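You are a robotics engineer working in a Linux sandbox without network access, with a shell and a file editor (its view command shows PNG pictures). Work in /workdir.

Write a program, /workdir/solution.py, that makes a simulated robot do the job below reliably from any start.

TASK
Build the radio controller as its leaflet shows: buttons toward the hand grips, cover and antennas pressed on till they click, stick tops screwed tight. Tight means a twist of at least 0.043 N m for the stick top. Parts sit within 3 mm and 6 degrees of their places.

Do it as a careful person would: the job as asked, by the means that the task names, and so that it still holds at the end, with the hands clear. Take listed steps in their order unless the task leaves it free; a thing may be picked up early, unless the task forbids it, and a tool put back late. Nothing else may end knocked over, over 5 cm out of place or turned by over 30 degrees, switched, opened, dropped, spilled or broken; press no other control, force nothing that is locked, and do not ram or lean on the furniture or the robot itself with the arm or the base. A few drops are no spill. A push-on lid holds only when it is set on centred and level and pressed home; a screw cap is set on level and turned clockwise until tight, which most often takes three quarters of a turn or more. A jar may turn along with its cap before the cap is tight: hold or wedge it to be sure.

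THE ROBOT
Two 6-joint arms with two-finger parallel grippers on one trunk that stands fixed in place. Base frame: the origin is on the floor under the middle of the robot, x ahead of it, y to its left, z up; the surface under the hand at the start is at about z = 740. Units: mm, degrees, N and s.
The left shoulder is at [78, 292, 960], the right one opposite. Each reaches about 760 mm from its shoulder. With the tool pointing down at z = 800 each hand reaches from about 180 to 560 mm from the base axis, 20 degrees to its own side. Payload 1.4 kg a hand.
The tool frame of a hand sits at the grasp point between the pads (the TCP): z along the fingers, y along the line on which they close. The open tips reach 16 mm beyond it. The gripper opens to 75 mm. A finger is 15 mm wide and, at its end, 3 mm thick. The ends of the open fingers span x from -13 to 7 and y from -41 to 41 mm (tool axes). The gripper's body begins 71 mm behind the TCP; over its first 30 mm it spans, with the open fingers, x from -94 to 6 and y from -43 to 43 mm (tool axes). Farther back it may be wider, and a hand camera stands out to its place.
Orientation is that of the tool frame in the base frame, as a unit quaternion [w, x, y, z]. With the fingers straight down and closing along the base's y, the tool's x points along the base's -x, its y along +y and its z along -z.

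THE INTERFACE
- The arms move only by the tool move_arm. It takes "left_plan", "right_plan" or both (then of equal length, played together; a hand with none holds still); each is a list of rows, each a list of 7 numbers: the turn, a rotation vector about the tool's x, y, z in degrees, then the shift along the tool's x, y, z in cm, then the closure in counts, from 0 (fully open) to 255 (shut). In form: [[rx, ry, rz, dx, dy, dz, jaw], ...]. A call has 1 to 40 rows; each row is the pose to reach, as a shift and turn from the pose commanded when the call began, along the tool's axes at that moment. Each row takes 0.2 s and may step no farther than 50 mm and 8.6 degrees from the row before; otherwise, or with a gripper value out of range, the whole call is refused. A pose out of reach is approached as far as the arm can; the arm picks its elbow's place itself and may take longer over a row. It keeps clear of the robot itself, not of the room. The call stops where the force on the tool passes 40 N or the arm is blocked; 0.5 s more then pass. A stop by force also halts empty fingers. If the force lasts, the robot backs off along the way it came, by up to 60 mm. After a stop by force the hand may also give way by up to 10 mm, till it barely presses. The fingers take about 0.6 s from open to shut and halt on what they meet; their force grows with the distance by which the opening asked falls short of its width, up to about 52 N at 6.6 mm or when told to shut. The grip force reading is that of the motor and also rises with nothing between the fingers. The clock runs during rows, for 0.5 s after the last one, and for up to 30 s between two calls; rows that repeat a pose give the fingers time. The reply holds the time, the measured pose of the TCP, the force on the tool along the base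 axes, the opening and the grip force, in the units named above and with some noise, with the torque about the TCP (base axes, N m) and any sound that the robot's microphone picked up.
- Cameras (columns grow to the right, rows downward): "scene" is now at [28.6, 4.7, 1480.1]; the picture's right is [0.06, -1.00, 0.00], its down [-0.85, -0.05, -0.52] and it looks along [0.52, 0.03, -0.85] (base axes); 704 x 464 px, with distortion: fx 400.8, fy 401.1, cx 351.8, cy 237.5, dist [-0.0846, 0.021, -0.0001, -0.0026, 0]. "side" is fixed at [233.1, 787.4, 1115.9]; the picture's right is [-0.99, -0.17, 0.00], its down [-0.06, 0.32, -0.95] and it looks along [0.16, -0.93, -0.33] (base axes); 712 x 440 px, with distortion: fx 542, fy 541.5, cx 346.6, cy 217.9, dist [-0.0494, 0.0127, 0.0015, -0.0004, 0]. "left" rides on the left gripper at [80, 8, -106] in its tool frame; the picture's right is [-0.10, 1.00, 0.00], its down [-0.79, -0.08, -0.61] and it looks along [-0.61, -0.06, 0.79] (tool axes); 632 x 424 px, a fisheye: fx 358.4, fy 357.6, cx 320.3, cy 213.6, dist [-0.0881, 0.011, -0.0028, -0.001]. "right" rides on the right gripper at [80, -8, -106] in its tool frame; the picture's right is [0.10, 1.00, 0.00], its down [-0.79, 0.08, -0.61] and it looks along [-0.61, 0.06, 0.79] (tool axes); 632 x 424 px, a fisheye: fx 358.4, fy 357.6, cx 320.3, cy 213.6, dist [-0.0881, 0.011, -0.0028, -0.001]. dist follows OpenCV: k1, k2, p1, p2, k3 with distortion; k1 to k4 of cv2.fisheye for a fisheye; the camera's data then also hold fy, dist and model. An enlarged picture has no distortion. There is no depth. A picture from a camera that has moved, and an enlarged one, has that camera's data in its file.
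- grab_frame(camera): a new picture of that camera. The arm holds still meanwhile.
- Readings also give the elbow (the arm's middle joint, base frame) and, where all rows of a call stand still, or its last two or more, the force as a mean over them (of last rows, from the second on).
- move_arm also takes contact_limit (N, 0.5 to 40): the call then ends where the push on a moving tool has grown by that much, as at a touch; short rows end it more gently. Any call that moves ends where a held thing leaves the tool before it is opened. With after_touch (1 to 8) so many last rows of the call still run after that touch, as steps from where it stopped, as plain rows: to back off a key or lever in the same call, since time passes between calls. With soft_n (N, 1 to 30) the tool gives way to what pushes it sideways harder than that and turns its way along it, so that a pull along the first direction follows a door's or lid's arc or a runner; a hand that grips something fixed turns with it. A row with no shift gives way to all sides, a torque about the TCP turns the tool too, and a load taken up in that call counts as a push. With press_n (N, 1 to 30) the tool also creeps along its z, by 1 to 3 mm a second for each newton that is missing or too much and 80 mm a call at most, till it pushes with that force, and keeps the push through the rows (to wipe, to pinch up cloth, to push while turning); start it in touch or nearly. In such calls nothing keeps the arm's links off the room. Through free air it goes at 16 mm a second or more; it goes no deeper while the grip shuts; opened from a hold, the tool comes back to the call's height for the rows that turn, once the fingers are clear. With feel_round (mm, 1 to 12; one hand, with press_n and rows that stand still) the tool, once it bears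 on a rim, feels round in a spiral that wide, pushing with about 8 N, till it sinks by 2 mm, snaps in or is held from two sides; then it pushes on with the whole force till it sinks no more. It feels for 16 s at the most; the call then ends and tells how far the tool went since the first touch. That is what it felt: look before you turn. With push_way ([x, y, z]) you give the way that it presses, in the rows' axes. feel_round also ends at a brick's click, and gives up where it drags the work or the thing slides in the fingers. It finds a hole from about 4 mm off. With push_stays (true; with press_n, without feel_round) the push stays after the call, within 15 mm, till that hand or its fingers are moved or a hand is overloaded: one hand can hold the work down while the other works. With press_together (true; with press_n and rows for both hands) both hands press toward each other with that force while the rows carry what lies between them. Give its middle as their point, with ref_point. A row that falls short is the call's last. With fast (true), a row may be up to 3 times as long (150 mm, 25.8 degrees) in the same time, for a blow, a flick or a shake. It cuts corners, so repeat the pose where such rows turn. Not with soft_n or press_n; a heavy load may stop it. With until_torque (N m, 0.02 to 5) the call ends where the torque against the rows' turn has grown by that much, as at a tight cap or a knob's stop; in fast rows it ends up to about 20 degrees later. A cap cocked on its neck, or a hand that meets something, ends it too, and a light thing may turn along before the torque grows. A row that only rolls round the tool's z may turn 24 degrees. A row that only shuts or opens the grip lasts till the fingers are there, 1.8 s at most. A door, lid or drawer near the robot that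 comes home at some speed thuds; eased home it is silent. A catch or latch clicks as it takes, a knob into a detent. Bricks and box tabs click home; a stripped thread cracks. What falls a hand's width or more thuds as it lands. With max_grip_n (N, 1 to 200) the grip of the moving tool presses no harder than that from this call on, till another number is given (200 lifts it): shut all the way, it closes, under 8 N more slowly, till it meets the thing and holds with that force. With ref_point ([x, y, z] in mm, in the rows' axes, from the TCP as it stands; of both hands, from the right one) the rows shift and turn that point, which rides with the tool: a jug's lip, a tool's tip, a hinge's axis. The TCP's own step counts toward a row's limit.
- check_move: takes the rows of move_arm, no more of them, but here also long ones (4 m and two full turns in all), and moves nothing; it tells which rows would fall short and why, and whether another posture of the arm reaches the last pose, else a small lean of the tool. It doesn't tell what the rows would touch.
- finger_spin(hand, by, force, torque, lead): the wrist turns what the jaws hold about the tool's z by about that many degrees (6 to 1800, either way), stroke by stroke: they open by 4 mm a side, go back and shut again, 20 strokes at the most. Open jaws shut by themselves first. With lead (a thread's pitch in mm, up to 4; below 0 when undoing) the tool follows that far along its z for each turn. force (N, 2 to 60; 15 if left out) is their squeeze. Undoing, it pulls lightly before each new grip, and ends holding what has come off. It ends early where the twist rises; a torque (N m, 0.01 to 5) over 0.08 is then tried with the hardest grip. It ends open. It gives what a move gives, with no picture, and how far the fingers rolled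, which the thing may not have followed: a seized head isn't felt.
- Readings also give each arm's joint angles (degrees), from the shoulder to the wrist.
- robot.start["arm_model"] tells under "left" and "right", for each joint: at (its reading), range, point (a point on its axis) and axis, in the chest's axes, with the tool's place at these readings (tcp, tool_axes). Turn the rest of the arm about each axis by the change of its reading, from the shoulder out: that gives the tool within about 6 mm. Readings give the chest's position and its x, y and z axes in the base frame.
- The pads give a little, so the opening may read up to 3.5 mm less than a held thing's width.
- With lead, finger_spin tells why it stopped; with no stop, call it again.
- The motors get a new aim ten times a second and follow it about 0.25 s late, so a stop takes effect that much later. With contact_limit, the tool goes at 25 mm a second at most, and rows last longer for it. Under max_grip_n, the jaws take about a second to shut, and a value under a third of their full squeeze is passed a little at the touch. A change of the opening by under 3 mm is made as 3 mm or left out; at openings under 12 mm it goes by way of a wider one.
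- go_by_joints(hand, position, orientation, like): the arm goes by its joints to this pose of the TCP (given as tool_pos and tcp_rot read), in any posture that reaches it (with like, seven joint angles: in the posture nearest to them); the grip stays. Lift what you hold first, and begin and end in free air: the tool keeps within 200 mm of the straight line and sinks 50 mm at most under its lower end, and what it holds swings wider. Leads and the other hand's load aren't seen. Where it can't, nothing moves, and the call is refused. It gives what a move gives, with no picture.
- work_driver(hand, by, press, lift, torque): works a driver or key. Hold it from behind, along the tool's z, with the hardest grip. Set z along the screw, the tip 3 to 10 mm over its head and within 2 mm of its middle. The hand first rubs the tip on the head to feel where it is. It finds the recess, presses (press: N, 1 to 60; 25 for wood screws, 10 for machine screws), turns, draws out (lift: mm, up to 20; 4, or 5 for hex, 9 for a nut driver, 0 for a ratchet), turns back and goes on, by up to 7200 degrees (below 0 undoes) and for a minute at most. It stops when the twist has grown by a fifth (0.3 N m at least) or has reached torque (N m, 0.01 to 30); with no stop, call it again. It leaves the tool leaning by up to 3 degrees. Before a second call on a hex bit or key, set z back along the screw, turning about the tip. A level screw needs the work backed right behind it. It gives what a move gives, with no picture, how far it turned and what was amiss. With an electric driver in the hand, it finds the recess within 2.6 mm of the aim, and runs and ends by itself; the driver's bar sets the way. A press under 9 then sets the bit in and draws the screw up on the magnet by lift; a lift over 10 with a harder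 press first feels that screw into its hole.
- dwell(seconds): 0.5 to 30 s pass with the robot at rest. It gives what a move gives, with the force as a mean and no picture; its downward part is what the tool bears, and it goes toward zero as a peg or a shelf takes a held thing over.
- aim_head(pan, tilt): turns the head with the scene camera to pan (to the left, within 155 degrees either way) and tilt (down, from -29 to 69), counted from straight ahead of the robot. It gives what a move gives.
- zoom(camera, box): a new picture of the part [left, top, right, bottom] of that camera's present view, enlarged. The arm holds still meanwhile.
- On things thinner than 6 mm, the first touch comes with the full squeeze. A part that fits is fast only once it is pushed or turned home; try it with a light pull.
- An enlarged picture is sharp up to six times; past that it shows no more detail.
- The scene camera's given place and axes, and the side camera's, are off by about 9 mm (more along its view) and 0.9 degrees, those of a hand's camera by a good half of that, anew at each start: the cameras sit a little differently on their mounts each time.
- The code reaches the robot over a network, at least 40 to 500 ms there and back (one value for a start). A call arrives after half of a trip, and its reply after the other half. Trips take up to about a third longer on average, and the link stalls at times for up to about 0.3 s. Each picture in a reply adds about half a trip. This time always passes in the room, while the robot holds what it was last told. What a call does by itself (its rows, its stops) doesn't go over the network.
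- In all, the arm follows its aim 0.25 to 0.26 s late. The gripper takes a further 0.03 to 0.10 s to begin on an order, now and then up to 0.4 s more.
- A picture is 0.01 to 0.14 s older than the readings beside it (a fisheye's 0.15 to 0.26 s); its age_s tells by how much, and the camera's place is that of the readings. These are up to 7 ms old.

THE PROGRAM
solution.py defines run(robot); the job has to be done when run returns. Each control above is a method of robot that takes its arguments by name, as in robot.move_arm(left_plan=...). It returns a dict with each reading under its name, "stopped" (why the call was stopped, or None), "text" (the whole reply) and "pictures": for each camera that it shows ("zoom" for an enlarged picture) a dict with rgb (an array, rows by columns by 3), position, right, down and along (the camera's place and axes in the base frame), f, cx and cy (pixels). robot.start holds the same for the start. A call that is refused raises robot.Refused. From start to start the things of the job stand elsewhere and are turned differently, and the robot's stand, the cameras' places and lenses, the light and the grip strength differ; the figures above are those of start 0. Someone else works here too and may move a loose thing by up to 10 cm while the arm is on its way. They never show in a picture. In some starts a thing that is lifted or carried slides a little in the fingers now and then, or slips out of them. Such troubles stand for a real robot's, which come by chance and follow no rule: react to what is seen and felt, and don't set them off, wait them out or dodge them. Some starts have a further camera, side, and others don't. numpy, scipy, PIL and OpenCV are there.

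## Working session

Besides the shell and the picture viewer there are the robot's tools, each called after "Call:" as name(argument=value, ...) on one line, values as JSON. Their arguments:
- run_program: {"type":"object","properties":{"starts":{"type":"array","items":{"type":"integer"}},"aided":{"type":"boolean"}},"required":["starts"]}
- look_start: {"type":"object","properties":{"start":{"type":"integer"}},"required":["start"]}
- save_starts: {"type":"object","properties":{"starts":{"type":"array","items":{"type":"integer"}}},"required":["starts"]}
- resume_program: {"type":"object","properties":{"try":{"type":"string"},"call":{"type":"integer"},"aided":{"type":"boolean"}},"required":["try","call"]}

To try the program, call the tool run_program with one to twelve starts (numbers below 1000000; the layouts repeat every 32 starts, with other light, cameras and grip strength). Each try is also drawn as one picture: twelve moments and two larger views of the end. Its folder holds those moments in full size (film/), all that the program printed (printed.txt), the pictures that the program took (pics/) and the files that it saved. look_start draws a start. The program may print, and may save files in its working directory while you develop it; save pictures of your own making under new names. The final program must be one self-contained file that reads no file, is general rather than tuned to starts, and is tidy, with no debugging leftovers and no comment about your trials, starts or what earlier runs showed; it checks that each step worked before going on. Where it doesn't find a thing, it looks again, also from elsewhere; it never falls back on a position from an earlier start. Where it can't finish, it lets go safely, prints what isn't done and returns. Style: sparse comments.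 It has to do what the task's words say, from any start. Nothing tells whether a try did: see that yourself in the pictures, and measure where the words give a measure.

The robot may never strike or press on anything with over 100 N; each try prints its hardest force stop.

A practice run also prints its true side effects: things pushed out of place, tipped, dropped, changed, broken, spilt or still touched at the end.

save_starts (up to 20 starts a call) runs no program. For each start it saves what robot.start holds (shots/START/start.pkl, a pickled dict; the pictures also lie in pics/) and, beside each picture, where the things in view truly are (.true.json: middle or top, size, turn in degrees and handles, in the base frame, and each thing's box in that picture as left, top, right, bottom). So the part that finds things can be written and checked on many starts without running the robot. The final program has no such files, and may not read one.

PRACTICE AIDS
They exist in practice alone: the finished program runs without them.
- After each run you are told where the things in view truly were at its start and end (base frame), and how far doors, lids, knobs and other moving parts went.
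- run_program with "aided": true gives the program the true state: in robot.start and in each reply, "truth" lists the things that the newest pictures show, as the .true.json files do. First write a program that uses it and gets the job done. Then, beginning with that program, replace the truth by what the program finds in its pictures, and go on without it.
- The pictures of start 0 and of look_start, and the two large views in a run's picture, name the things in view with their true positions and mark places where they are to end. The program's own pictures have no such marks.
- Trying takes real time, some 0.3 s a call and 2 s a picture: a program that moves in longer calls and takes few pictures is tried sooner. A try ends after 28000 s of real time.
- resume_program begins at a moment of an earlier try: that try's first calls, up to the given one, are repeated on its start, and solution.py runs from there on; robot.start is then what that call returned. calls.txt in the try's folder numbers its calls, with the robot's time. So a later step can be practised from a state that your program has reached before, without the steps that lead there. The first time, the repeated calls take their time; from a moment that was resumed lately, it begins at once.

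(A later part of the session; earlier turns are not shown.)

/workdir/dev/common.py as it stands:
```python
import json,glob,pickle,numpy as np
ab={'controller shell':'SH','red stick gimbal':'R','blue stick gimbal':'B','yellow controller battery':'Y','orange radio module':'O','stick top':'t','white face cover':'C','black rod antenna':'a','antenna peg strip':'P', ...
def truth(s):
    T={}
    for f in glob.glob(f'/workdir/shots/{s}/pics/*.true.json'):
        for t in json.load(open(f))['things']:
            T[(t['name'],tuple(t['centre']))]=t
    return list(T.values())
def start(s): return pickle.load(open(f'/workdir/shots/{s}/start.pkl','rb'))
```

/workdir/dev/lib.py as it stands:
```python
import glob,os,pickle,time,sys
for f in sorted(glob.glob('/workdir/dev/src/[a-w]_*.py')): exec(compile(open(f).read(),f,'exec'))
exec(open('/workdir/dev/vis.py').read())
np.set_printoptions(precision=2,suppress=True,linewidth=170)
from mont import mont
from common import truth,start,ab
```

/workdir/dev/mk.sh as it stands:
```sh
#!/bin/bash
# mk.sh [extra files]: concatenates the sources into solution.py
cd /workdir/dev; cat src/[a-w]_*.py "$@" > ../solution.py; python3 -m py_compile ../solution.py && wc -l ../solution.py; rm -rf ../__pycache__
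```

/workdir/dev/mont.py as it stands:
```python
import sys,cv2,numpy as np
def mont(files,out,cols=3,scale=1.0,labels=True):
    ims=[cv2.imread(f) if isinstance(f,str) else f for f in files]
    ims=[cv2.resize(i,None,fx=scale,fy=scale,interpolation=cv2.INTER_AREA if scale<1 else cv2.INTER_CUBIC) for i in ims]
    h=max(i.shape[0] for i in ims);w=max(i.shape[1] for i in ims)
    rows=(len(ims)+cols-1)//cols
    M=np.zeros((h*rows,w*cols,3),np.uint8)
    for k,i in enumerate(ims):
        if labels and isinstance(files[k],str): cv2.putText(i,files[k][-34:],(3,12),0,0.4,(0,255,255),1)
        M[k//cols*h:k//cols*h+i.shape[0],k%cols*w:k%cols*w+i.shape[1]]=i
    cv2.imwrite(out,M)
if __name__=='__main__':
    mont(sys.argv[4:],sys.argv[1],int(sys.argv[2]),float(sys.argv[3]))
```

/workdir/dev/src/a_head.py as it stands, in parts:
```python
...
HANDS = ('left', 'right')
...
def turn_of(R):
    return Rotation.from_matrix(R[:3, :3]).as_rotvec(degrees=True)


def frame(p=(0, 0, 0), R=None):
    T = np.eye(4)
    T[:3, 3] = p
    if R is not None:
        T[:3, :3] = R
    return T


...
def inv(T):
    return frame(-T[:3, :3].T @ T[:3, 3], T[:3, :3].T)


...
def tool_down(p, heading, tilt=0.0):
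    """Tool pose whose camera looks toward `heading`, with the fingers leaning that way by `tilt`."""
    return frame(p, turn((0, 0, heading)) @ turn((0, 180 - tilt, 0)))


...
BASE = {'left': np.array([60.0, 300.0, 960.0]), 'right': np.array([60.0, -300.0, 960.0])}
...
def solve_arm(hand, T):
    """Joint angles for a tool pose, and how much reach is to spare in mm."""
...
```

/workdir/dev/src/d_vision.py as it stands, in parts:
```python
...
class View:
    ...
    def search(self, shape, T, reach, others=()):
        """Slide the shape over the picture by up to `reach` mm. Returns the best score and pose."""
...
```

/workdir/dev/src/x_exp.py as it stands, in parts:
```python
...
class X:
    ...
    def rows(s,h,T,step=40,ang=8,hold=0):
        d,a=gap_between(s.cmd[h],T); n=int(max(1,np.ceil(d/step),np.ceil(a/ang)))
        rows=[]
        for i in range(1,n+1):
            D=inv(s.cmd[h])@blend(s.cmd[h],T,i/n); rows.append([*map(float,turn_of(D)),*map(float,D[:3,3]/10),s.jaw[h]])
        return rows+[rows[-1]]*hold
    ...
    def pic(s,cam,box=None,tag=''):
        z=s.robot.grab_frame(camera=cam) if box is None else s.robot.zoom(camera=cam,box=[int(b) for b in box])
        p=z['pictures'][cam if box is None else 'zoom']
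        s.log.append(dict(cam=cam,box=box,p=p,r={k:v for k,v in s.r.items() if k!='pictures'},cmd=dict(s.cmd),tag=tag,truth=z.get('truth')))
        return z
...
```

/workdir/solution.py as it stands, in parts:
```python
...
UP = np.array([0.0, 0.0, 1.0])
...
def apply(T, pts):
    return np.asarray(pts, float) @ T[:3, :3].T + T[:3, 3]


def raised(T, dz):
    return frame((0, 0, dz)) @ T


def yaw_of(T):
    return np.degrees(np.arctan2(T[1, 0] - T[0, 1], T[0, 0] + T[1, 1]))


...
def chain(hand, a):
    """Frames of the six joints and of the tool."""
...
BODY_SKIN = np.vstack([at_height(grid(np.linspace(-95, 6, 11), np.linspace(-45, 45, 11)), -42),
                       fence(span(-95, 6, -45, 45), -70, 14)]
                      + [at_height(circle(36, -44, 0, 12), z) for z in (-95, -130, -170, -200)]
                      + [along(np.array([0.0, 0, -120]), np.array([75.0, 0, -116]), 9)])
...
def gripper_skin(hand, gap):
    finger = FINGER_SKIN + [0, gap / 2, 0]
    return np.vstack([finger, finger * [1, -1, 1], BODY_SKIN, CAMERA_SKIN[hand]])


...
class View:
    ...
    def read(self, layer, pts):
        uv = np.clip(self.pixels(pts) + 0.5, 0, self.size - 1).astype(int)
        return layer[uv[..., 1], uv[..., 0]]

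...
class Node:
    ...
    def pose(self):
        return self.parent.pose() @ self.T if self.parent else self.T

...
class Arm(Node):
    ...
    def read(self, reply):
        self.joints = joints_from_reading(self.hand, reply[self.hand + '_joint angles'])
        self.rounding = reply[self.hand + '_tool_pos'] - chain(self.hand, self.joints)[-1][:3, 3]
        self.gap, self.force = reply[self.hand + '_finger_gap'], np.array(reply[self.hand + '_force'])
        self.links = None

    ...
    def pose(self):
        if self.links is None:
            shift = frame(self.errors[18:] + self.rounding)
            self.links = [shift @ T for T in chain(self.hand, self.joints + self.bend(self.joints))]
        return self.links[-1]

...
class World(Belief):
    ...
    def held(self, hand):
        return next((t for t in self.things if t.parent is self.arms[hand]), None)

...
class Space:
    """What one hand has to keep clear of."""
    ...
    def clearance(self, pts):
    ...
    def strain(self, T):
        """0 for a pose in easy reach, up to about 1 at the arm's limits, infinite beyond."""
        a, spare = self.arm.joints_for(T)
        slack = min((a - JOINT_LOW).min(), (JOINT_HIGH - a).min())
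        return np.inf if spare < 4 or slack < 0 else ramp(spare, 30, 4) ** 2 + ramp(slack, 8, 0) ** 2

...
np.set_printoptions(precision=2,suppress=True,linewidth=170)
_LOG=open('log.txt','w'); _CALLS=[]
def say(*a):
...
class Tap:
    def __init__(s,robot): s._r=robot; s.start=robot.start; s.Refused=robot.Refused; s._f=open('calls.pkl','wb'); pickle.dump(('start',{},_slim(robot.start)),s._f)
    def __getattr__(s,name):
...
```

```bash
cd /workdir/dev; cat vis.py; cat plot.py | head -40; cat src/x_exp.py; cat > replay.py <<'EOF'
# replay(run_dir, upto): re-run the current src against the recorded replies; returns the job at that call
class Done(BaseException): pass
class Refused(Exception): pass
def load_calls(d):
    out=[]
    with open(f'/workdir/runs/{d}/calls.pkl','rb') as f:
        while True:
            try: out.append(pickle.load(f))
            except EOFError: return out
def fat(r):
    r=dict(r); r['pictures']={k:dict(p,rgb=cv2.imdecode(p['rgb'],1)) for k,p in r['pictures'].items()}; return r
class Replay:
    Refused=Refused
    def __init__(s,d,upto=None):
        s.calls=load_calls(d); s.start=fat(s.calls[0][2]); s.k=0; s.upto=upto or len(s.calls)-1
    def __getattr__(s,name):
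        def call(**k):
            if s.k>=s.upto: raise Done()
            s.k+=1; n,a,r=s.calls[s.k]
            if n!=name: print('diverged at',s.k,n,name); raise Done()
            if isinstance(r,str): raise Refused(r)
            return fat(r)
        return call
def replay(d,upto=None):
    src=open(f'/workdir/runs/{d}/solution.py').read().replace("open('log.txt','w')","open('/tmp/log.txt','w')").replace("open('calls.pkl','wb')","open('/dev/null','wb')")
    g={}; exec(compile(src,d,'exec'),g); jobs=[]; init=g['Job'].__init__
    def i2(self,*a): init(self,*a); jobs.append(self)
    g['Job'].__init__=i2
    try: g['run'](Replay(d,upto))
    except Done: pass
    return jobs[0]
EOF
cat > t13.py <<'EOF'
exec(open('lib.py').read()); exec(open('replay.py').read())
j=replay('011_start31'); w=j.world; a=w.arms['right']
T=chain('right',a.joints)[-1]
print(a.joints,a.errors[:6]); print(T); print(a.pose())
for P in (T,a.pose()):
    p=apply(P,BODY_SKIN); 
    for z in range(780,980,20):
        q=p[(p[:,2]>=z)&(p[:,2]<z+20)]
        if len(q): print(z,q[:,0].min().round(1),end='; ')
    print()
j=replay('011_start0'); w=j.world; a=w.arms['left']
print(a.joints,a.errors[:6],a.pose())
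for t in w.things: print(t.kind,t.pose()[:3,3],yaw_of(t.pose()))
sp=Space(w,'left'); part=w.held('left')
skin=np.vstack([gripper_skin('left',a.gap),apply(part.T,part.shape.edges[:,:3])])
for dz in range(0,200,15):
    T=raised(a.pose(),dz); print(dz,sp.clearance(apply(T,skin)-18*UP),sp.strain(T))
EOF
python3 t13.py
```

```text
def overlay(view,items,im=None,gamma=0.7):
    if im is None: im=(255*(view.rgb[...,::-1]/255.)**gamma).astype(np.uint8).copy()
    for k,(shape,T) in enumerate(items):
        pts=view.features(shape,T,[o for j,o in enumerate(items) if j!=k])[0]
        for u,v in view.pixels(apply(T,pts)): cv2.circle(im,(int(round(u*16)),int(round(v*16))),10,(0,255,0),-1,cv2.LINE_AA,4)
    return im
import cv2,numpy as np
COL=[(200,0,0),(0,0,220),(0,150,0),(0,140,220),(160,0,160),(90,90,90),(180,180,0)]
def plot(series,title='',size=(420,260),dots=True,lines=True):
    W,H=size; im=np.full((H,W,3),255,np.uint8)
    series=[(np.arange(len(s)),np.array(s,float)) if not isinstance(s,tuple) else (np.array(s[0],float),np.array(s[1],float)) for s in series]
    xs=np.concatenate([s[0] for s in series]);ys=np.concatenate([s[1] for s in series])
    x0,x1,y0,y1=xs.min(),xs.max()+1e-9,np.nanmin(ys),np.nanmax(ys)+1e-9
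    f=lambda x,y:(int(45+(x-x0)/(x1-x0)*(W-55)),int(H-20-(y-y0)/(y1-y0)*(H-40)))
    for k in range(5):
        y=y0+(y1-y0)*k/4; cv2.line(im,f(x0,y),f(x1,y),(225,225,225)); cv2.putText(im,f'{y:.2f}',(0,f(x0,y)[1]+3),0,0.35,(0,0,0))
        x=x0+(x1-x0)*k/4; cv2.line(im,f(x,y0),f(x,y1),(225,225,225)); cv2.putText(im,f'{x:.1f}',(f(x,y0)[0]-15,H-5),0,0.35,(0,0,0))
    for k,(x,y) in enumerate(series):
        P=[f(a,b) for a,b in zip(x,y) if np.isfinite(b)]
        if lines: cv2.polylines(im,[np.array(P)],False,COL[k%7],1,cv2.LINE_AA)
        if dots:
            for p in P: cv2.circle(im,p,2,COL[k%7],-1)
    cv2.putText(im,title,(50,12),0,0.42,(0,0,0)); return im

import pickle, time
from scipy.optimize import least_squares
np.set_printoptions(precision=2,suppress=True,linewidth=160)
def pose_of(r,h):
    q=r[h+'_tcp_rot']; return frame(r[h+'_tool_pos'],Rotation.from_quat([q[1],q[2],q[3],q[0]]).as_matrix())
class X:
    def __init__(s,robot):
        s.robot=robot; s.r=robot.start; s.cmd={h:pose_of(s.r,h) for h in HANDS}; s.jaw={h:0 for h in HANDS}; s.log=[]
        s.T={}
        for t in robot.start.get('truth',[]): s.T.setdefault(t['name'],[]).append(t)
    def gj(s,h,T):
        q=Rotation.from_matrix(T[:3,:3]).as_quat()
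        s.r=s.robot.go_by_joints(hand=h,position=T[:3,3].tolist(),orientation=[q[3],q[0],q[1],q[2]]); s.cmd[h]=T; return s.r
    def rows(s,h,T,step=40,ang=8,hold=0):
        d,a=gap_between(s.cmd[h],T); n=int(max(1,np.ceil(d/step),np.ceil(a/ang)))
        rows=[]
        for i in range(1,n+1):
            D=inv(s.cmd[h])@blend(s.cmd[h],T,i/n); rows.append([*map(float,turn_of(D)),*map(float,D[:3,3]/10),s.jaw[h]])
        return rows+[rows[-1]]*hold
    def go(s,h,T,step=40,ang=8,jaw=None,hold=0,**k):
        if jaw is not None: s.jaw[h]=jaw
        s.r=s.robot.move_arm(**{h+'_plan':s.rows(h,T,step,ang,hold)},**k); s.cmd[h]=T
        if s.r['stopped']: print('STOP',s.r['stopped'])
        return s.r
    def err(s,h):
        M=pose_of(s.r,h); return np.r_[M[:3,3]-s.cmd[h][:3,3],turn_of(M@inv(s.cmd[h]))]
    def pic(s,cam,box=None,tag=''):
        z=s.robot.grab_frame(camera=cam) if box is None else s.robot.zoom(camera=cam,box=[int(b) for b in box])
        p=z['pictures'][cam if box is None else 'zoom']
        s.log.append(dict(cam=cam,box=box,p=p,r={k:v for k,v in s.r.items() if k!='pictures'},cmd=dict(s.cmd),tag=tag,truth=z.get('truth')))
        return z
    def save(s): pickle.dump(s.log,open('log.pkl','wb'))
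def cam_T(p): return frame(p['position'],np.array([p['right'],p['down'],p['along']]).T)
def box_for(raw,T,pt,rad):
    c=apply(inv(T),pt); K=np.array([[raw['f'],0,raw['cx']],[0,raw.get('fy',raw['f']),raw['cy']],[0,0,1]])
    r=rad*norm(c)/c[2]**2
    P=np.array([[c[0]/c[2]+a*r,c[1]/c[2]+b*r,1] for a in(-1,1) for b in(-1,1)])
    if raw.get('model')=='fisheye': uv=cv2.fisheye.projectPoints(P[None],np.zeros(3),np.zeros(3),K,np.array(raw['dist'],float))[0].reshape(-1,2)
    else: uv=cv2.projectPoints(P,np.zeros(3),np.zeros(3),K,np.array(raw['dist'],float))[0].reshape(-1,2)
    H,W=raw['rgb'].shape[:2]
    return np.clip(np.r_[uv.min(0),uv.max(0)],0,[W,H,W,H])
def look(x,cam,pt,rad,tag=''):
    raw=x.robot.start['pictures'][cam]; T=cam_T(raw)
    if cam in HANDS: T=pose_of(x.r,cam)@inv(pose_of(x.robot.start,cam))@T
    try: return x.pic(cam,box_for(raw,T,pt,rad),tag)
    except x.robot.Refused as e: print('refused',cam,tag,e)
def notes(r): return [t for t in r['text'].split('\n') if not t.startswith(('left_','right_','chest','t:','head')) and 'joints allow' not in t]
Trouble: the fingers missed the module
[ 35.9   1.6  62.4 -66.2  -0.3  72.7] [-0.23 -0.25  0.44  2.5   0.37 -3.28]
[[   0.32   -0.95    0.03  234.87]
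 [  -0.95   -0.32    0.02 -226.35]
 [  -0.01   -0.04   -1.    789.59]
 [   0.      0.      0.      1.  ]]
[[   0.26   -0.97   -0.01  233.62]
 [  -0.97   -0.26   -0.   -237.54]
 [   0.      0.01   -1.    788.92]
 [   0.      0.      0.      1.  ]]
820 160.5; 840 159.6; 860 209.3; 880 182.3; 900 181.1; 920 204.9; 940 179.8; 960 222.1; 
820 165.8; 840 165.9; 880 187.9; 900 188.1; 940 188.3; 
Trouble: the left arm has no clear way
[ -26.1   66.3  -44.2  -23.8   -2.1 -100.4] [-0.28 -0.08  0.08  2.03  2.07 -0.85] [[  0.61   0.79  -0.01 552.23]
 [  0.79  -0.61   0.   104.23]
 [ -0.    -0.01  -1.   787.31]
 [  0.     0.     0.     1.  ]]
shell [410.05 100.45 740.01] -43.184163496350315
cover [402.1 -92.  740. ] -47.07889435423276
red [550.9  102.83 759.79] 52.567219536860975
blue [468.57 183.42 740.01] 53.367511895195825
battery [575.33 -44.09 740.  ] -7.046569514912796
module [ 613.06 -119.38  740.  ] 82.34800141679585
strip [635.14  -2.3  739.99] 143.69518592257197
antenna [613.99  13.77 747.99] 145.14354970271856
antenna [665.2  -34.37 740.  ] -0.007965284422783247
top [280.46  56.95 740.  ] -0.0031478930485816046
top [ 522.66 -103.31  740.  ] 0.01315039757132035
leaflet [525.71 251.54 740.  ] -51.80282979460472
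0 -12.560388769799284 0.14392996137985276
15 -5.299935205033467 0.21929589980590664
30 -3.620041554299327 0.32955004488839407
45 -0.2994168453011987 0.4850111606495984
60 11.337868362027312 0.6973377239451553
75 13.915382489228993 1.1598587551626234
90 24.498444920802967 inf
105 30 inf
120 30 inf
135 30 inf
150 30 inf
165 30 inf
180 30 inf
195 30 inf
```

```bash
cd /workdir/dev; cat > e6.py <<'EOF'

def run(robot):
    x=X(robot); rng=np.random.default_rng(0); out=[]
    for i in range(150):
        h=HANDS[i%2]; y=rng.uniform(-100,200)*(1 if h=='left' else -1); z=rng.uniform(760,860)
        az=np.degrees(np.arctan2(y-BASE[h][1],150))
        head=az+rng.uniform(-100,100); tilt=rng.uniform(-36,25); jaw=int(rng.choice([0,100,255]))
        back=inv(x.cmd[h]); rows=[]; Ts=[]
        for xx in np.arange(310,110,-5):
            T=tool_down((xx,y,z),head,tilt); D=back@T; Ts.append(T)
            rows.append([*map(float,turn_of(D)),*map(float,D[:3,3]/10),jaw])
        try: r=robot.check_move(**{h+'_plan':rows})
        except robot.Refused as e: print(e); continue
        out.append((h,jaw,Ts,r['text']))
    pickle.dump(out,open('chk.pkl','wb'))
EOF
./mk.sh src/x_exp.py e6.py
```

```text
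1560 ../solution.py
```

Call:
run_program(starts=[0], aided=true)

```text
start 0: the program ran to its end; ended at 50 s after 150 calls; force stops 0; side effects: none; picture: runs/012_start0/film.png
truly, at the start (base frame, mm): controller shell middle [408.0, 98.0, 752.0], turned -43.0 degrees; red stick gimbal middle [551.0, 103.0, 762.0], turned -38.0 degrees; blue stick gimbal middle [468.0, 183.0, 762.0], turned -127.0 degrees; yellow controller battery middle [575.0, -44.0, 750.0], turned -7.0 degrees; orange radio module middle [612.0, -120.0, 753.0], turned 82.0 degrees; stick top middle [521.0, -103.0, 749.0], turned 122.0 degrees; stick top middle [280.0, 57.0, 749.0], turned -152.0 degrees; white face cover middle [401.0, -92.0, 747.0], turned -47.0 degrees; black rod antenna middle [613.0, 14.0, 790.0], turned -36.0 degrees; black rod antenna middle [657.0, -18.0, 790.0], turned -36.0 degrees; radio controller leaflet middle [599.0, 308.0, 873.0], turned -52.0 degrees; brass thumb nut middle [232.0, 458.0, 746.0], turned -45.0 degrees; brass thumb nut middle [278.0, 504.0, 746.0], turned -45.0 degrees; antenna peg strip middle [635.0, -2.0, 748.0], turned -36.0 degrees
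truly, at the end (base frame, mm): controller shell middle [408.0, 98.0, 752.0], turned -43.0 degrees; red stick gimbal middle [551.0, 103.0, 762.0], turned -38.0 degrees; blue stick gimbal middle [468.0, 183.0, 762.0], turned -127.0 degrees; yellow controller battery middle [575.0, -44.0, 750.0], turned -7.0 degrees; orange radio module middle [612.0, -120.0, 753.0], turned 82.0 degrees; stick top middle [521.0, -103.0, 749.0], turned 122.0 degrees; stick top middle [280.0, 57.0, 749.0], turned -152.0 degrees; white face cover middle [401.0, -92.0, 747.0], turned -47.0 degrees; black rod antenna middle [613.0, 14.0, 790.0], turned -36.0 degrees; black rod antenna middle [657.0, -18.0, 790.0], turned -36.0 degrees; radio controller leaflet middle [599.0, 308.0, 873.0], turned -52.0 degrees; brass thumb nut middle [232.0, 458.0, 746.0], turned -45.0 degrees; brass thumb nut middle [278.0, 504.0, 746.0], turned -45.0 degrees; antenna peg strip middle [635.0, -2.0, 748.0], turned -36.0 degrees
```

```bash
cd /workdir/dev; cat > t14.py <<'EOF'
exec(open('lib.py').read())
import re
D=pickle.load(open('/workdir/runs/012_start0/chk.pkl','rb'))
for d in D[:5]: print(d[3][:600]); print()
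EOF
python3 t14.py
```

```text
left hand would fall short: row 1, 2, 3, 4, 5, 6, 7, 8, 9, 10, 11, 12, 13, 14, 15, 16, 17, 18, 19, 20, 21, 22, 23, 24, 25, 26, 27, 28, 29, 30, 31, 32, 33, 34, 35, 36, 37, 38, 39, 40 (row 1: the arm would meet the other arm; short by 118.0 mm and 75.0 degrees; no clear posture reaches the last pose from here)

right hand would fall short: row 20, 21, 22, 23, 24, 25, 26, 27, 28, 29, 30, 31, 32, 33, 34, 35, 36, 37, 38, 39, 40 (row 20: the arm would meet the robot's body; short by 5.0 mm and 0.0 degrees; no clear posture reaches the last pose from here)

left hand would fall short: row 22, 23, 24, 25, 26, 27, 28, 29, 30, 31, 32, 33, 34, 35, 36, 37, 38, 39, 40 (row 22: the arm would meet the robot's body; short by 6.0 mm and 0.0 degrees; no clear posture reaches the last pose from here)

right hand would fall short: row 10, 11, 12, 13, 14, 15, 16, 17, 18, 19, 20, 21, 22, 23, 24, 25, 26, 27, 28, 29, 30, 31, 32, 33, 34, 35, 36, 37, 38, 39, 40 (row 10: the arm would meet the robot's body; short by 3.0 mm and 0.0 degrees; no clear posture reaches the last pose from here)

left hand would fall short: row 1, 2, 3, 4, 5, 6, 7, 8, 9, 10, 11, 12, 13, 14, 15, 16, 17, 18, 19, 20, 21, 22, 23, 24, 25, 26, 27, 28, 29, 30, 31, 32, 33, 34, 35, 36, 37, 38, 39, 40 (row 1: the arm would meet the other arm; short by 176.0 mm and 101.0 degrees; no clear posture reaches the last pose from here)
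```

```bash
cd /workdir/dev; cat > t14.py <<'EOF'
exec(open('lib.py').read())
import re
from scipy.optimize import least_squares
D=pickle.load(open('/workdir/runs/012_start0/chk.pkl','rb'))
S=[]
for h,jaw,Ts,t in D:
    m=re.search(r"\(row (\d+): ([^;]*); short by ([\d.]+) mm and ([\d.]+)",t)
    if not m or 'body' not in m[2] or int(m[1])<2: continue
    k=int(m[1])-1; T=frame((min(float(m[3]),5),0,0))@Ts[k]
    S.append((h,jaw,T,float(m[3])))
print(len(S))
def dist(p,b):
    return np.hypot(np.maximum(p[:,0]-b[0],0),np.maximum(np.maximum(b[1]-p[:,2],p[:,2]-b[2]),0))
P=[apply(T,np.vstack([gripper_skin(h,75*(1-jaw/255))[:-27-8]])) for h,jaw,T,_ in S]
r=least_squares(lambda b:[dist(p,b).min()-b[3] for p in P],[130,840,890,30],loss='soft_l1',f_scale=2); print(r.x); print(np.sort(r.fun).round(0))
for (h,jaw,T,s),p,e in sorted(zip(S,P,r.fun),key=lambda q:q[2]):
    if abs(e)>5:
        i=dist(p,r.x).argmin(); print(h,jaw,round(e),T[:3,3].round(),p[i].round(),apply(inv(T),p[i]).round(),solve_arm(h,T)[0].round())
EOF
python3 t14.py
```

```text
99
[314.5  778.27 883.16   0.  ]
[-0. -0. -0. -0. -0. -0. -0. -0. -0. -0. -0. -0. -0. -0. -0. -0. -0. -0. -0. -0. -0. -0. -0. -0. -0. -0. -0. -0. -0. -0. -0. -0. -0. -0. -0. -0. -0. -0. -0. -0. -0. -0.
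 -0. -0. -0. -0. -0. -0. -0. -0. -0. -0. -0. -0. -0. -0. -0. -0. -0. -0. -0. -0. -0. -0. -0. -0. -0. -0. -0. -0. -0. -0. -0. -0. -0. -0. -0. -0. -0. -0. -0. -0. -0. -0.
 -0. -0. -0. -0. -0. -0. -0. -0. -0. -0. -0. -0. -0. -0. -0.]
```

```bash
cd /workdir/dev; python3 - <<'EOF'
s=open('t14.py').read()
s=s[:s.index('r=least')]+'''
b=[130,840,890]; E=np.array([dist(p,b).min() for p in P]); print(np.sort(E).round())
for (h,jaw,T,s),p,e in sorted(zip(S,P,E),key=lambda q:q[2]):
    if abs(e-30)>6:
        i=dist(p,b).argmin(); print(h,jaw,round(e),T[:3,3].round(),p[i].round(),apply(inv(T),p[i]).round(),solve_arm(h,T)[0].round())
'''
open('t14.py','w').write(s)
EOF
python3 t14.py
```

```text
99
[  0.   0.   0.   5.   8.  13.  15.  16.  21.  22.  24.  24.  25.  25.  25.  26.  26.  26.  26.  28.  28.  28.  29.  29.  29.  30.  30.  31.  32.  32.  32.  32.  33.
  33.  33.  33.  34.  34.  35.  35.  37.  37.  37.  37.  37.  37.  39.  39.  39.  40.  40.  40.  40.  40.  41.  41.  41.  41.  41.  41.  42.  42.  42.  43.  43.  43.
  44.  44.  44.  44.  45.  45.  45.  46.  46.  47.  47.  47.  47.  48.  49.  49.  49.  49.  50.  50.  50.  51.  51.  51.  52.  53.  55.  55.  55.  56.  56. 119. 126.]
left 0 0 [215. 123. 845.] [123.  91. 888.] [-80. -61. -33.] [-54.   1.  45. -49.  -6. -68.]
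right 0 0 [225. -72. 799.] [127. -99. 872.] [-98.  66. -41.] [ 51.  18.  37. -50.  20. 105.]
right 100 0 [ 230. -188.  832.] [ 125. -150.  871.] [-98.  51. -41.] [ 47.  -4.  55. -51.  -1.  86.]
left 100 5 [210. 181. 842.] [132. 172. 894.] [-76. -46. -33.] [ -37.   -8.   54.  -43.  -16. -101.]
left 0 8 [205. 178. 857.] [132. 185. 897.] [-58. -56. -25.] [-38. -11.  52. -39. -17. -98.]
right 255 13 [ 205. -100.  856.] [135. -69. 902.] [-80.  23. -33.] [ 58.   1.  42. -44.  10.  81.]
right 0 15 [ 255. -107.  796.] [145. -91. 853.] [-98.  66. -41.] [ 48.  16.  42. -58.  10.  87.]
left 0 16 [225. 147. 808.] [146.  72. 870.] [-98. -66. -41.] [-44.   3.  53. -64. -11. -54.]
right 0 21 [205. -18. 835.] [151.  20. 876.] [  6.  66. -41.] [ 61.  27.  15. -42.   0. -11.]
left 100 22 [245.  90. 810.] [152.  37. 859.] [-98. -51. -41.] [-54.  16.  37. -55.  -5. -68.]
left 100 37 [175. 108. 819.] [167.  68. 844.] [  6. -41. -25.] [-49.  12.  43. -51.  -3.  44.]
left 0 37 [215.  74. 779.] [162.  35. 821.] [  6. -66. -41.] [-55.  30.  27. -53.  -0.   4.]
left 255 37 [178.  47. 858.] [167.  45. 844.] [ 6. -3. 16.] [-51.  24.  19. -31. -12.  46.]
right 100 37 [ 260. -197.  778.] [ 167. -159.  840.] [-98.  51. -41.] [ 29.  10.  54. -63.  13.  99.]
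right 100 37 [204.  33. 816.] [167.  -4. 856.] [  6. -51. -41.] [ 63.  29.  17. -45.  -7. -95.]
left 100 37 [200.  67. 799.] [167.  28. 840.] [  6. -51. -41.] [-55.  22.  32. -55.   0.  23.]
right 100 39 [255.  42. 767.] [167.  89. 830.] [-98.  51. -41.] [ 61.  39.  12. -58.  12.  60.]
right 0 39 [ 268. -119.  778.] [158. -71. 813.] [-98.  66. -41.] [ 51.  23.  40. -61.  -3.  72.]
left 100 39 [214. 193. 819.] [169. 166. 859.] [  6. -51. -41.] [-48.  25.  34. -36.   9. -21.]
right 0 40 [185.  55. 772.] [170.  13. 842.] [  6. -45. -70.] [ 63.  39.  13. -52.   3. -80.]
left 100 40 [185. 113. 844.] [169.  91. 834.] [  6. -26.  12.] [-46.  17.  31. -37.  -7.  29.]
right 100 40 [195. -69. 854.] [170. -55. 842.] [ 6. 26. 16.] [ 52.  37.   4. -17.   8. -16.]
right 255 40 [ 255. -187.  775.] [ 170. -159.  845.] [-95.  45. -42.] [ 27.  12.  53. -61.  18. 105.]
right 255 40 [189. -50. 778.] [170.  -9. 848.] [  6.  45. -70.] [ 57.  27.  32. -58.   1. -39.]
right 255 41 [225.  20. 814.] [171.  22. 877.] [  6.  45. -70.] [ 63.  21.  30. -71.  -3.  -9.]
right 0 41 [ 213. -181.  769.] [ 158. -218.  811.] [  6. -66. -41.] [ 12.  16.  61. -71.  16. -72.]
right 255 41 [ 263. -107.  851.] [171. -24. 874.] [-95.  45. -70.] [ 62.  27.  21. -32. -20.  52.]
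right 0 41 [ 180. -159.  766.] [ 171. -115.  836.] [  6.  45. -70.] [ 41.  22.  48. -61.   4. -22.]
right 255 41 [ 275. -136.  784.] [171. -32. 894.] [ -62.   31. -170.] [ 62.  36.  30. -50. -28.  57.]
left 0 41 [175.  49. 813.] [170.  -2. 831.] [  6. -51. -17.] [-53.  24.  28. -46.  -8.  51.]
left 255 42 [215. 162. 807.] [172. 184. 875.] [  6.  45. -70.] [-38.   0.  56. -59.  10.  78.]
left 255 42 [209.  29. 774.] [172.  -2. 842.] [  6. -45. -70.] [-60.  26.  33. -68.   5.  31.]
left 100 42 [210. 161. 792.] [171. 126. 833.] [  6. -51. -41.] [-43.  12.  49. -61.   0.   1.]
left 255 43 [199.  60. 841.] [173.  97. 883.] [  6.  45. -42.] [-42.  12.  39. -49. -15.  84.]
left 255 43 [190.  46. 849.] [173.  88. 891.] [  6.  45. -42.] [-47.  16.  32. -44. -14.  73.]
right 100 43 [225. -58. 796.] [173. -64. 836.] [  6.  51. -41.] [ 58.  22.  32. -59.   2.  27.]
right 100 44 [245.  14. 783.] [174.  92. 835.] [-98.  51. -41.] [ 62.  35.  14. -55.   4.  41.]
right 100 44 [280. -66. 819.] [174.   0. 838.] [-95.  45. -70.] [ 65.  36.  15. -38. -24.  59.]
left 0 44 [180. 127. 809.] [174.  71. 834.] [  6. -56. -25.] [-42.  22.  37. -45.  -9.  33.]
left 100 44 [223. 178. 802.] [174. 160. 843.] [  6. -51. -41.] [-41.   9.  50. -60.  -0. -21.]
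left 255 45 [210. 170. 805.] [175. 141. 847.] [  6. -45. -42.] [-47.  25.  34. -42.   4. -12.]
right 255 45 [ 220. -174.  821.] [ 175. -175.  863.] [  6.  45. -42.] [ 47.   7.  47. -52.  -2.  38.]
right 255 45 [193. -93. 833.] [ 175. -135.  875.] [  6. -45. -42.] [ 39.  13.  41. -48.  13. -67.]
right 100 46 [ 185. -137.  821.] [ 171. -162.  821.] [  6. -28.   3.] [ 29.  25.  36. -39.  19. -40.]
right 255 46 [290. -69. 808.] [167.  21. 916.] [ -75.   18. -170.] [ 66.  36.  21. -46. -29.  68.]
right 100 47 [179.  35. 796.] [175.  81. 829.] [  6.  46. -33.] [ 59.  47.  -2. -32.  14. -47.]
right 100 47 [ 184. -190.  816.] [ 175. -222.  828.] [  6. -33. -10.] [ 22.  16.  45. -44.  12. -32.]
left 255 47 [275. 139. 819.] [176.  61. 830.] [-95. -45. -70.] [-60.  30.  29. -43.  27. -57.]
right 255 47 [224.  41. 818.] [177.  12. 880.] [  6.  45. -70.] [ 63.  23.  26. -70.   9.  22.]
left 100 48 [195. 115. 825.] [174.  96. 821.] [  6. -27.   8.] [-45.  39.  13. -22.  -8.  14.]
right 255 49 [250.  20. 761.] [179.  89. 839.] [-95.  45. -70.] [ 63.  40.  12. -56.   4.  47.]
left 255 49 [184.  74. 790.] [178.  28. 831.] [  6. -45. -42.] [-50.  40.  17. -35. -11.  26.]
left 255 49 [190. 197. 786.] [177. 242. 827.] [  6.  45. -42.] [-11.  23.  50. -53. -17.  40.]
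left 100 49 [175. 167. 783.] [175. 114. 821.] [  6. -51. -41.] [-36.  36.  32. -39. -10.  16.]
right 255 50 [225. -10. 771.] [179. -32. 837.] [ -1.  45. -70.] [ 59.  24.  38. -80.  10.  28.]
right 0 50 [279. -95. 786.] [176. -31. 821.] [-95.  45. -70.] [ 60.  32.  27. -52. -18.  65.]
right 100 50 [ 245. -163.  820.] [180. -57. 844.] [-95.  45. -70.] [ 56.  26.  31. -39. -17.  42.]
right 255 51 [ 225. -195.  844.] [ 178. -164.  906.] [  6.  45. -70.] [ 35. -22.  65. -66.  -6. -13.]
right 100 51 [229. -98. 768.] [181. -98. 837.] [  6.  45. -70.] [ 51.  20.  45. -73.   3.  18.]
left 255 51 [239. 127. 772.] [181.  53. 834.] [-95. -45. -42.] [-45.  15.  51. -73. -11. -54.]
left 255 52 [219. 124. 769.] [182.  97. 838.] [  6. -45. -70.] [-52.  32.  30. -51.   3. -12.]
left 255 53 [269. 166. 783.] [178.  86. 819.] [-95. -45. -70.] [-53.  25.  41. -58.  17. -63.]
left 255 55 [199.  97. 829.] [185.  52. 868.] [  6. -45. -42.] [-49.  40.   9. -20.  -6.  11.]
right 100 55 [ 219. -199.  855.] [ 184. -159.  894.] [  6.  51. -41.] [ 32. -12.  54. -52.  -1.  -6.]
right 255 55 [198. -38. 855.] [185. -32. 845.] [ 6. -3. 16.] [ 39.  24.  28. -41.  30. -69.]
right 100 56 [ 169. -149.  761.] [168. -95. 799.] [  6.  51. -41.] [ 40.  42.  29. -42.  11. -19.]
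right 255 56 [185. -46. 808.] [182. -36. 819.] [  6.  10. -10.] [ 49.  40.  11. -30.  16. -35.]
left 255 119 [290.  96. 787.] [249.  59. 850.] [  6. -45. -70.] [-44.  16.  45. -80.  11.  29.]
right 255 126 [295.  62. 767.] [256.  27. 833.] [  6. -45. -70.] [ 58.  46.  -1. -49. -17. -76.]
```

```bash
cd /workdir/dev; python3 - <<'EOF'
s=open('t14.py').read()
s=s[:s.index('b=[130,840,890]')]+'''
S=[q for q in S if q[2][0,3]<289]
rng=np.random.default_rng(0)
def res(v,n):
    b=[130,v[0],v[1]]; out=[]
    for h,jaw,T,_ in S:
        m=[]
        for c in v[2:].reshape(n,-1):
            pts=np.linspace((c[0],0,c[1]),(c[2],0,c[3]),25); m.append(dist(apply(T,pts),b).min()-c[4])
        out.append(min(m))
    return out
for n,v0 in((1,[840,890,-44,-166,0,0,60]),(1,[840,890,-44,-166,-44,0,60]),(2,[840,890,-44,-166,-44,-60,90,-30,-50,0,0,50])):
    r=least_squares(res,v0,args=(n,),loss='soft_l1',f_scale=2); print(r.x.round(1)); print(np.sort(r.fun).round(0))
'''
open('t14.py','w').write(s)
EOF
python3 t14.py
```

```text
99
[838.5 828.4 -67.4 -65.6 -30.3 -39.3 100.6]
[-24. -22. -19. -18. -17. -16. -15. -15. -11. -11. -10. -10. -10. -10.  -9.  -8.  -8.  -6.  -5.  -5.  -5.  -5.  -4.  -4.  -4.  -4.  -3.  -3.  -3.  -3.  -3.  -3.  -3.
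  -3.  -2.  -2.  -2.  -1.  -1.  -1.  -1.  -1.  -1.  -1.  -0.  -0.  -0.   0.   0.   0.   1.   1.   1.   1.   1.   1.   1.   1.   1.   1.   1.   2.   2.   2.   2.   2.
   3.   3.   3.   4.   4.   4.   5.   5.   5.   5.   6.   7.   7.   7.   7.   7.   7.   7.   7.   8.   9.   9.   9.   9.  10.  11.  11.  15.  23.  30.]
[838.5 828.4 -67.4 -65.6 -30.3 -39.3 100.6]
[-24. -22. -19. -18. -17. -16. -15. -15. -11. -11. -10. -10. -10. -10.  -9.  -8.  -8.  -6.  -5.  -5.  -5.  -5.  -4.  -4.  -4.  -4.  -3.  -3.  -3.  -3.  -3.  -3.  -3.
  -3.  -2.  -2.  -2.  -1.  -1.  -1.  -1.  -1.  -1.  -1.  -0.  -0.  -0.   0.   0.   0.   1.   1.   1.   1.   1.   1.   1.   1.   1.   1.   2.   2.   2.   2.   2.   2.
   3.   3.   3.   4.   4.   4.   5.   5.   5.   5.   6.   7.   7.   7.   7.   7.   7.   7.   7.   8.   9.   9.   9.   9.  10.  11.  11.  15.  23.  30.]
[ 840.3  832.6  -25.8 -163.1  -40.   -68.8  112.2  -35.8  -48.1   -9.9    6.5   70.3]
[-20. -18. -16. -15. -15. -14. -14. -13. -13. -12. -12. -11. -11.  -9.  -9.  -9.  -9.  -8.  -8.  -7.  -7.  -6.  -4.  -4.  -4.  -4.  -4.  -3.  -3.  -3.  -3.  -3.  -3.
  -3.  -3.  -3.  -2.  -1.  -1.  -1.  -0.  -0.  -0.  -0.  -0.  -0.  -0.   0.   0.   0.   0.   1.   1.   1.   1.   1.   1.   1.   1.   1.   1.   2.   2.   2.   2.   2.
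   3.   3.   3.   3.   4.   4.   4.   4.   4.   4.   4.   4.   5.   5.   5.   6.   6.   6.   6.   6.   6.   7.   7.   7.   7.   9.  10.  11.  25.  30.]
```

```bash
cd /workdir/dev; python3 - <<'EOF'
s=open('t14.py').read()
s=s[:s.index('rng=np.random')]+'''
print(np.sort([q[3] for q in S]))
U=np.array(list(itertools.product(np.linspace(0,1,7),np.linspace(-1,1,7),np.linspace(0,1,9))))
def res(v):
    b=[130,v[0],v[1]]; out=[]
    box=np.c_[v[2]+U[:,0]*(v[3]-v[2]),U[:,1]*v[4],v[5]+U[:,2]*(v[6]-v[5])]
    for h,jaw,T,_ in S:
        out.append(min(dist(apply(T,box),b).min()-v[7],dist(apply(T,np.linspace((0,0,v[9]),(0,0,-40),9)),b).min()-v[8],dist(apply(T,np.linspace((-44,0,-166),(-44,0,-70),9)),b).min()-v[10]))
    return out
for v0 in([830,890,-94,6,43,-100,-42,40,40,10,70],[810,870,-94,6,43,-100,-62,45,45,0,70],[820,850,-84,6,35,-130,-42,50,40,10,70]):
    r=least_squares(res,v0,loss='soft_l1',f_scale=2); print(r.x.round(1),r.cost); print(np.sort(r.fun).round(0).astype(int))
for (h,jaw,T,s),e in zip(S,r.fun):
    if abs(e)>7: print(h,jaw,round(e),s,T[:3,3].round(),solve_arm(h,T)[0].round())
'''
open('t14.py','w').write(s)
EOF
python3 t14.py
```

```text
99
[3. 3. 3. 3. 3. 3. 3. 3. 3. 3. 3. 3. 4. 4. 4. 4. 4. 4. 4. 4. 4. 4. 4. 4. 4. 4. 4. 4. 4. 4. 4. 4. 4. 4. 4. 4. 4. 5. 5. 5. 5. 5. 5. 5. 5. 5. 5. 5. 5. 5. 6. 6. 6. 6. 6. 6.
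 6. 6. 6. 6. 6. 6. 6. 6. 6. 6. 6. 6. 6. 6. 6. 6. 6. 6. 7. 7. 7. 7. 7. 7. 7. 7. 7. 7. 8. 8. 8. 8. 8. 8. 8. 8. 8. 8. 8. 8.]
[784.1 851.8 -88.5   5.3  59.2 -77.3 -31.5  34.6  39.6  65.1  70. ] 504.4341592791791
[-25 -25 -15 -11 -10  -9  -8  -5  -4  -4  -4  -4  -4  -4  -4  -3  -3  -3  -3  -3  -3  -3  -3  -2  -2  -2  -2  -2  -2  -1  -1  -1  -1  -1  -1  -1  -1  -1  -1  -1  -1  -1
   0   0   0   0   0   0   0   0   0   0   0   0   0   0   1   1   1   1   1   1   1   1   1   1   1   2   2   2   2   2   2   2   2   3   3   3   3   3   3   3   3   3
   3   4   4   4   5   6   6   6   8  14  27  28]
[789.4 856.1 -97.7  16.8  75.3 -84.  -28.2  16.   41.7  59.9  91.4] 473.53341876274203
[-15 -14 -12 -11  -9  -9  -7  -7  -6  -6  -5  -5  -5  -5  -4  -4  -4  -4  -3  -3  -3  -3  -2  -2  -2  -2  -2  -2  -2  -2  -2  -2  -1  -1  -1  -1  -1  -1  -1  -1  -1   0
   0   0   0   0   0   0   0   0   0   0   0   0   1   1   1   1   1   1   1   1   1   1   1   1   2   2   2   2   2   2   2   2   2   2   3   3   3   3   3   3   3   4
   4   4   4   5   5   6   6   8   8  10  27  28]
[788.7 852.7 -88.7   5.8  60.3 -79.1 -31.1  33.4  41.4  59.7  70. ] 503.37332974671165
[-26 -25 -15 -11 -10  -9  -8  -6  -5  -4  -4  -4  -4  -4  -4  -3  -3  -3  -3  -3  -3  -3  -3  -3  -3  -3  -2  -2  -2  -2  -1  -1  -1  -1  -1  -1  -1  -1  -1  -1  -1  -1
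   0   0   0   0   0   0   0   0   0   0   0   0   1   1   1   1   1   1   1   1   1   1   1   1   2   2   2   2   2   2   2   2   2   3   3   3   3   3   3   3   3   3
   3   4   4   5   5   6   6   6   8  13  27  28]
right 100 28 4.0 [ 219. -199.  855.] [ 32. -12.  54. -52.  -1.  -6.]
left 0 13 5.0 [205. 178. 857.] [-38. -11.  52. -39. -17. -98.]
left 0 -10 7.0 [225. 147. 808.] [-44.   3.  53. -64. -11. -54.]
left 255 -11 3.0 [178.  47. 858.] [-51.  24.  19. -31. -12.  46.]
right 255 8 6.0 [ 205. -100.  856.] [ 58.   1.  42. -44.  10.  81.]
left 100 -15 6.0 [245.  90. 810.] [-54.  16.  37. -55.  -5. -68.]
right 255 27 6.0 [ 225. -195.  844.] [ 35. -22.  65. -66.  -6. -13.]
right 0 -26 6.0 [225. -72. 799.] [ 51.  18.  37. -50.  20. 105.]
right 100 -25 6.0 [ 230. -188.  832.] [ 47.  -4.  55. -51.  -1.  86.]
right 100 -8 7.0 [ 185. -137.  821.] [ 29.  25.  36. -39.  19. -40.]
right 0 -9 8.0 [ 255. -107.  796.] [ 48.  16.  42. -58.  10.  87.]
```

```bash
cd /workdir/dev; python3 - <<'EOF'
s=open('t14.py').read().replace("min(float(m[3]),5)","float(m[3])")
s=s[:s.index('print(np.sort([q[3]')]+'''
S=[q for q in S if solve_arm(q[0],q[2])[0][1]>-7]
U=np.array(list(itertools.product(np.linspace(0,1,7),np.linspace(-1,1,7),np.linspace(0,1,9))))
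def res(v,all=False):
    b=[130,v[0],v[1]]; out=[]
    box=np.c_[v[2]+U[:,0]*(v[3]-v[2]),U[:,1]*v[4],v[5]+U[:,2]*(v[6]-v[5])]
    for h,jaw,T,_ in S:
        g=37.5*(1-jaw/255)*v[15]
        f=np.linspace((v[9],g+v[10],v[11]),(v[12],g+v[13],v[14]),15); f=np.vstack([f,f*[1,-1,1]])
        out.append([dist(apply(T,box),b).min()-v[7],dist(apply(T,f),b).min()-v[8]])
    return np.array(out) if all else np.min(out,1)
for v0 in([830,890,-94,6,43,-100,-71,40,35,0,37,10,-20,40,-60,0],[810,870,-94,6,43,-100,-71,40,35,0,0,10,-20,10,-60,1],[800,860,-84,0,33,-100,-71,50,35,0,37,10,-20,40,-60,0]):
    r=least_squares(res,v0,loss='soft_l1',f_scale=2); print(r.x.round(1),r.cost); print(np.sort(r.fun).round(0).astype(int)[np.r_[0:12,-12:0]],np.bincount(res(r.x,True).argmin(1)))
'''
open('t14.py','w').write(s)
EOF
python3 t14.py
```

```text
99
[801.9 849.  -88.7   5.2  62.2 -68.8 -55.4  35.5  48.2  -6.1  33.1  13.1  -5.8  47.5 -50.2   0. ] 34.59402562532619
[-5 -4 -2 -2 -1 -1 -1 -1 -1 -1 -1 -1  1  1  1  1  1  1  1  1  1  2  2  2] [45 41]
[804.  846.6 -89.    5.9  62.2 -69.9 -51.5  35.2  48.9  -5.6  36.3   6.1 -24.3  21.5 -57.5  -0. ] 66.69933557187422
[-6 -4 -3 -2 -2 -2 -2 -2 -2 -1 -1 -1  1  1  1  1  2  2  2  3  3  3  5  6] [52 34]
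[802.  849.  -88.5   5.2  62.6 -69.  -54.9  35.2  47.8  -5.9  34.1  13.   -4.9  48.3 -56.6   0. ] 34.27679951484479
[-5 -4 -3 -2 -1 -1 -1 -1 -1 -1 -1 -1  1  1  1  1  1  1  1  1  1  2  2  3] [46 40]
```

```bash
cd /workdir/dev; python3 - <<'EOF'
s=open('t14.py').read().replace("S=[q for q in S if solve_arm(q[0],q[2])[0][1]>-7]","").replace("S=[q for q in S if q[2][0,3]<289]","")
s=s[:s.index('for v0 in')]+'''
v=[802,849,-88.6,5.2,62.4,-69,-55,35.3,48,-6,33.5,13,-5.5,47.7,-53,0]
for (h,jaw,T,s),e in zip(S,res(v)):
    if abs(e)>3: print(h,jaw,round(e),s,T[:3,3].round(),solve_arm(h,T)[0].round(),'cam',apply(T,(90,0,-120)).round())
import collections
print(collections.Counter(re.sub(r'[\\d.]+','#',m[2]) for h,jaw,Ts,t in D if (m:=re.search(r"\\(row (\\d+): ([^;]*);",t))))
'''
open('t14.py','w').write(s)
EOF
python3 t14.py
```

```text
99
left 100 4 6.0 [211. 181. 842.] [ -37.   -8.   54.  -43.  -16. -101.] cam [300. 261. 931.]
right 100 29 4.0 [ 219. -199.  855.] [ 32. -12.  54. -52.  -1.  -6.] cam [ 120. -247.  957.]
left 0 -3 5.0 [205. 178. 857.] [-38. -11.  52. -39. -17. -98.] cam [292. 262. 946.]
right 100 -3 3.0 [208. -66. 841.] [ 61.  35.   7. -24.  -3.   8.] cam [ 191. -111.  983.]
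left 255 83 7.0 [292.  96. 787.] [-43.  17.  44. -80.  11.  28.] cam [168. 125. 866.]
right 255 86 5.0 [295.  62. 767.] [ 58.  46.  -1. -49. -17. -76.] cam [180. 100. 856.]
left 100 -5 6.0 [246.  90. 810.] [-54.  16.  37. -55.  -5. -68.] cam [299. 176. 921.]
left 0 3 6.0 [216. 123. 845.] [-54.   1.  45. -49.  -6. -68.] cam [271. 211. 953.]
right 255 30 6.0 [ 226. -195.  844.] [ 34. -22.  65. -66.  -6. -13.] cam [ 103. -239.  918.]
Counter({"the arm would meet the robot's body": 99, 'the arm would meet the other arm': 48, 'joint # at its end (# is at the shoulder)': 3})
```

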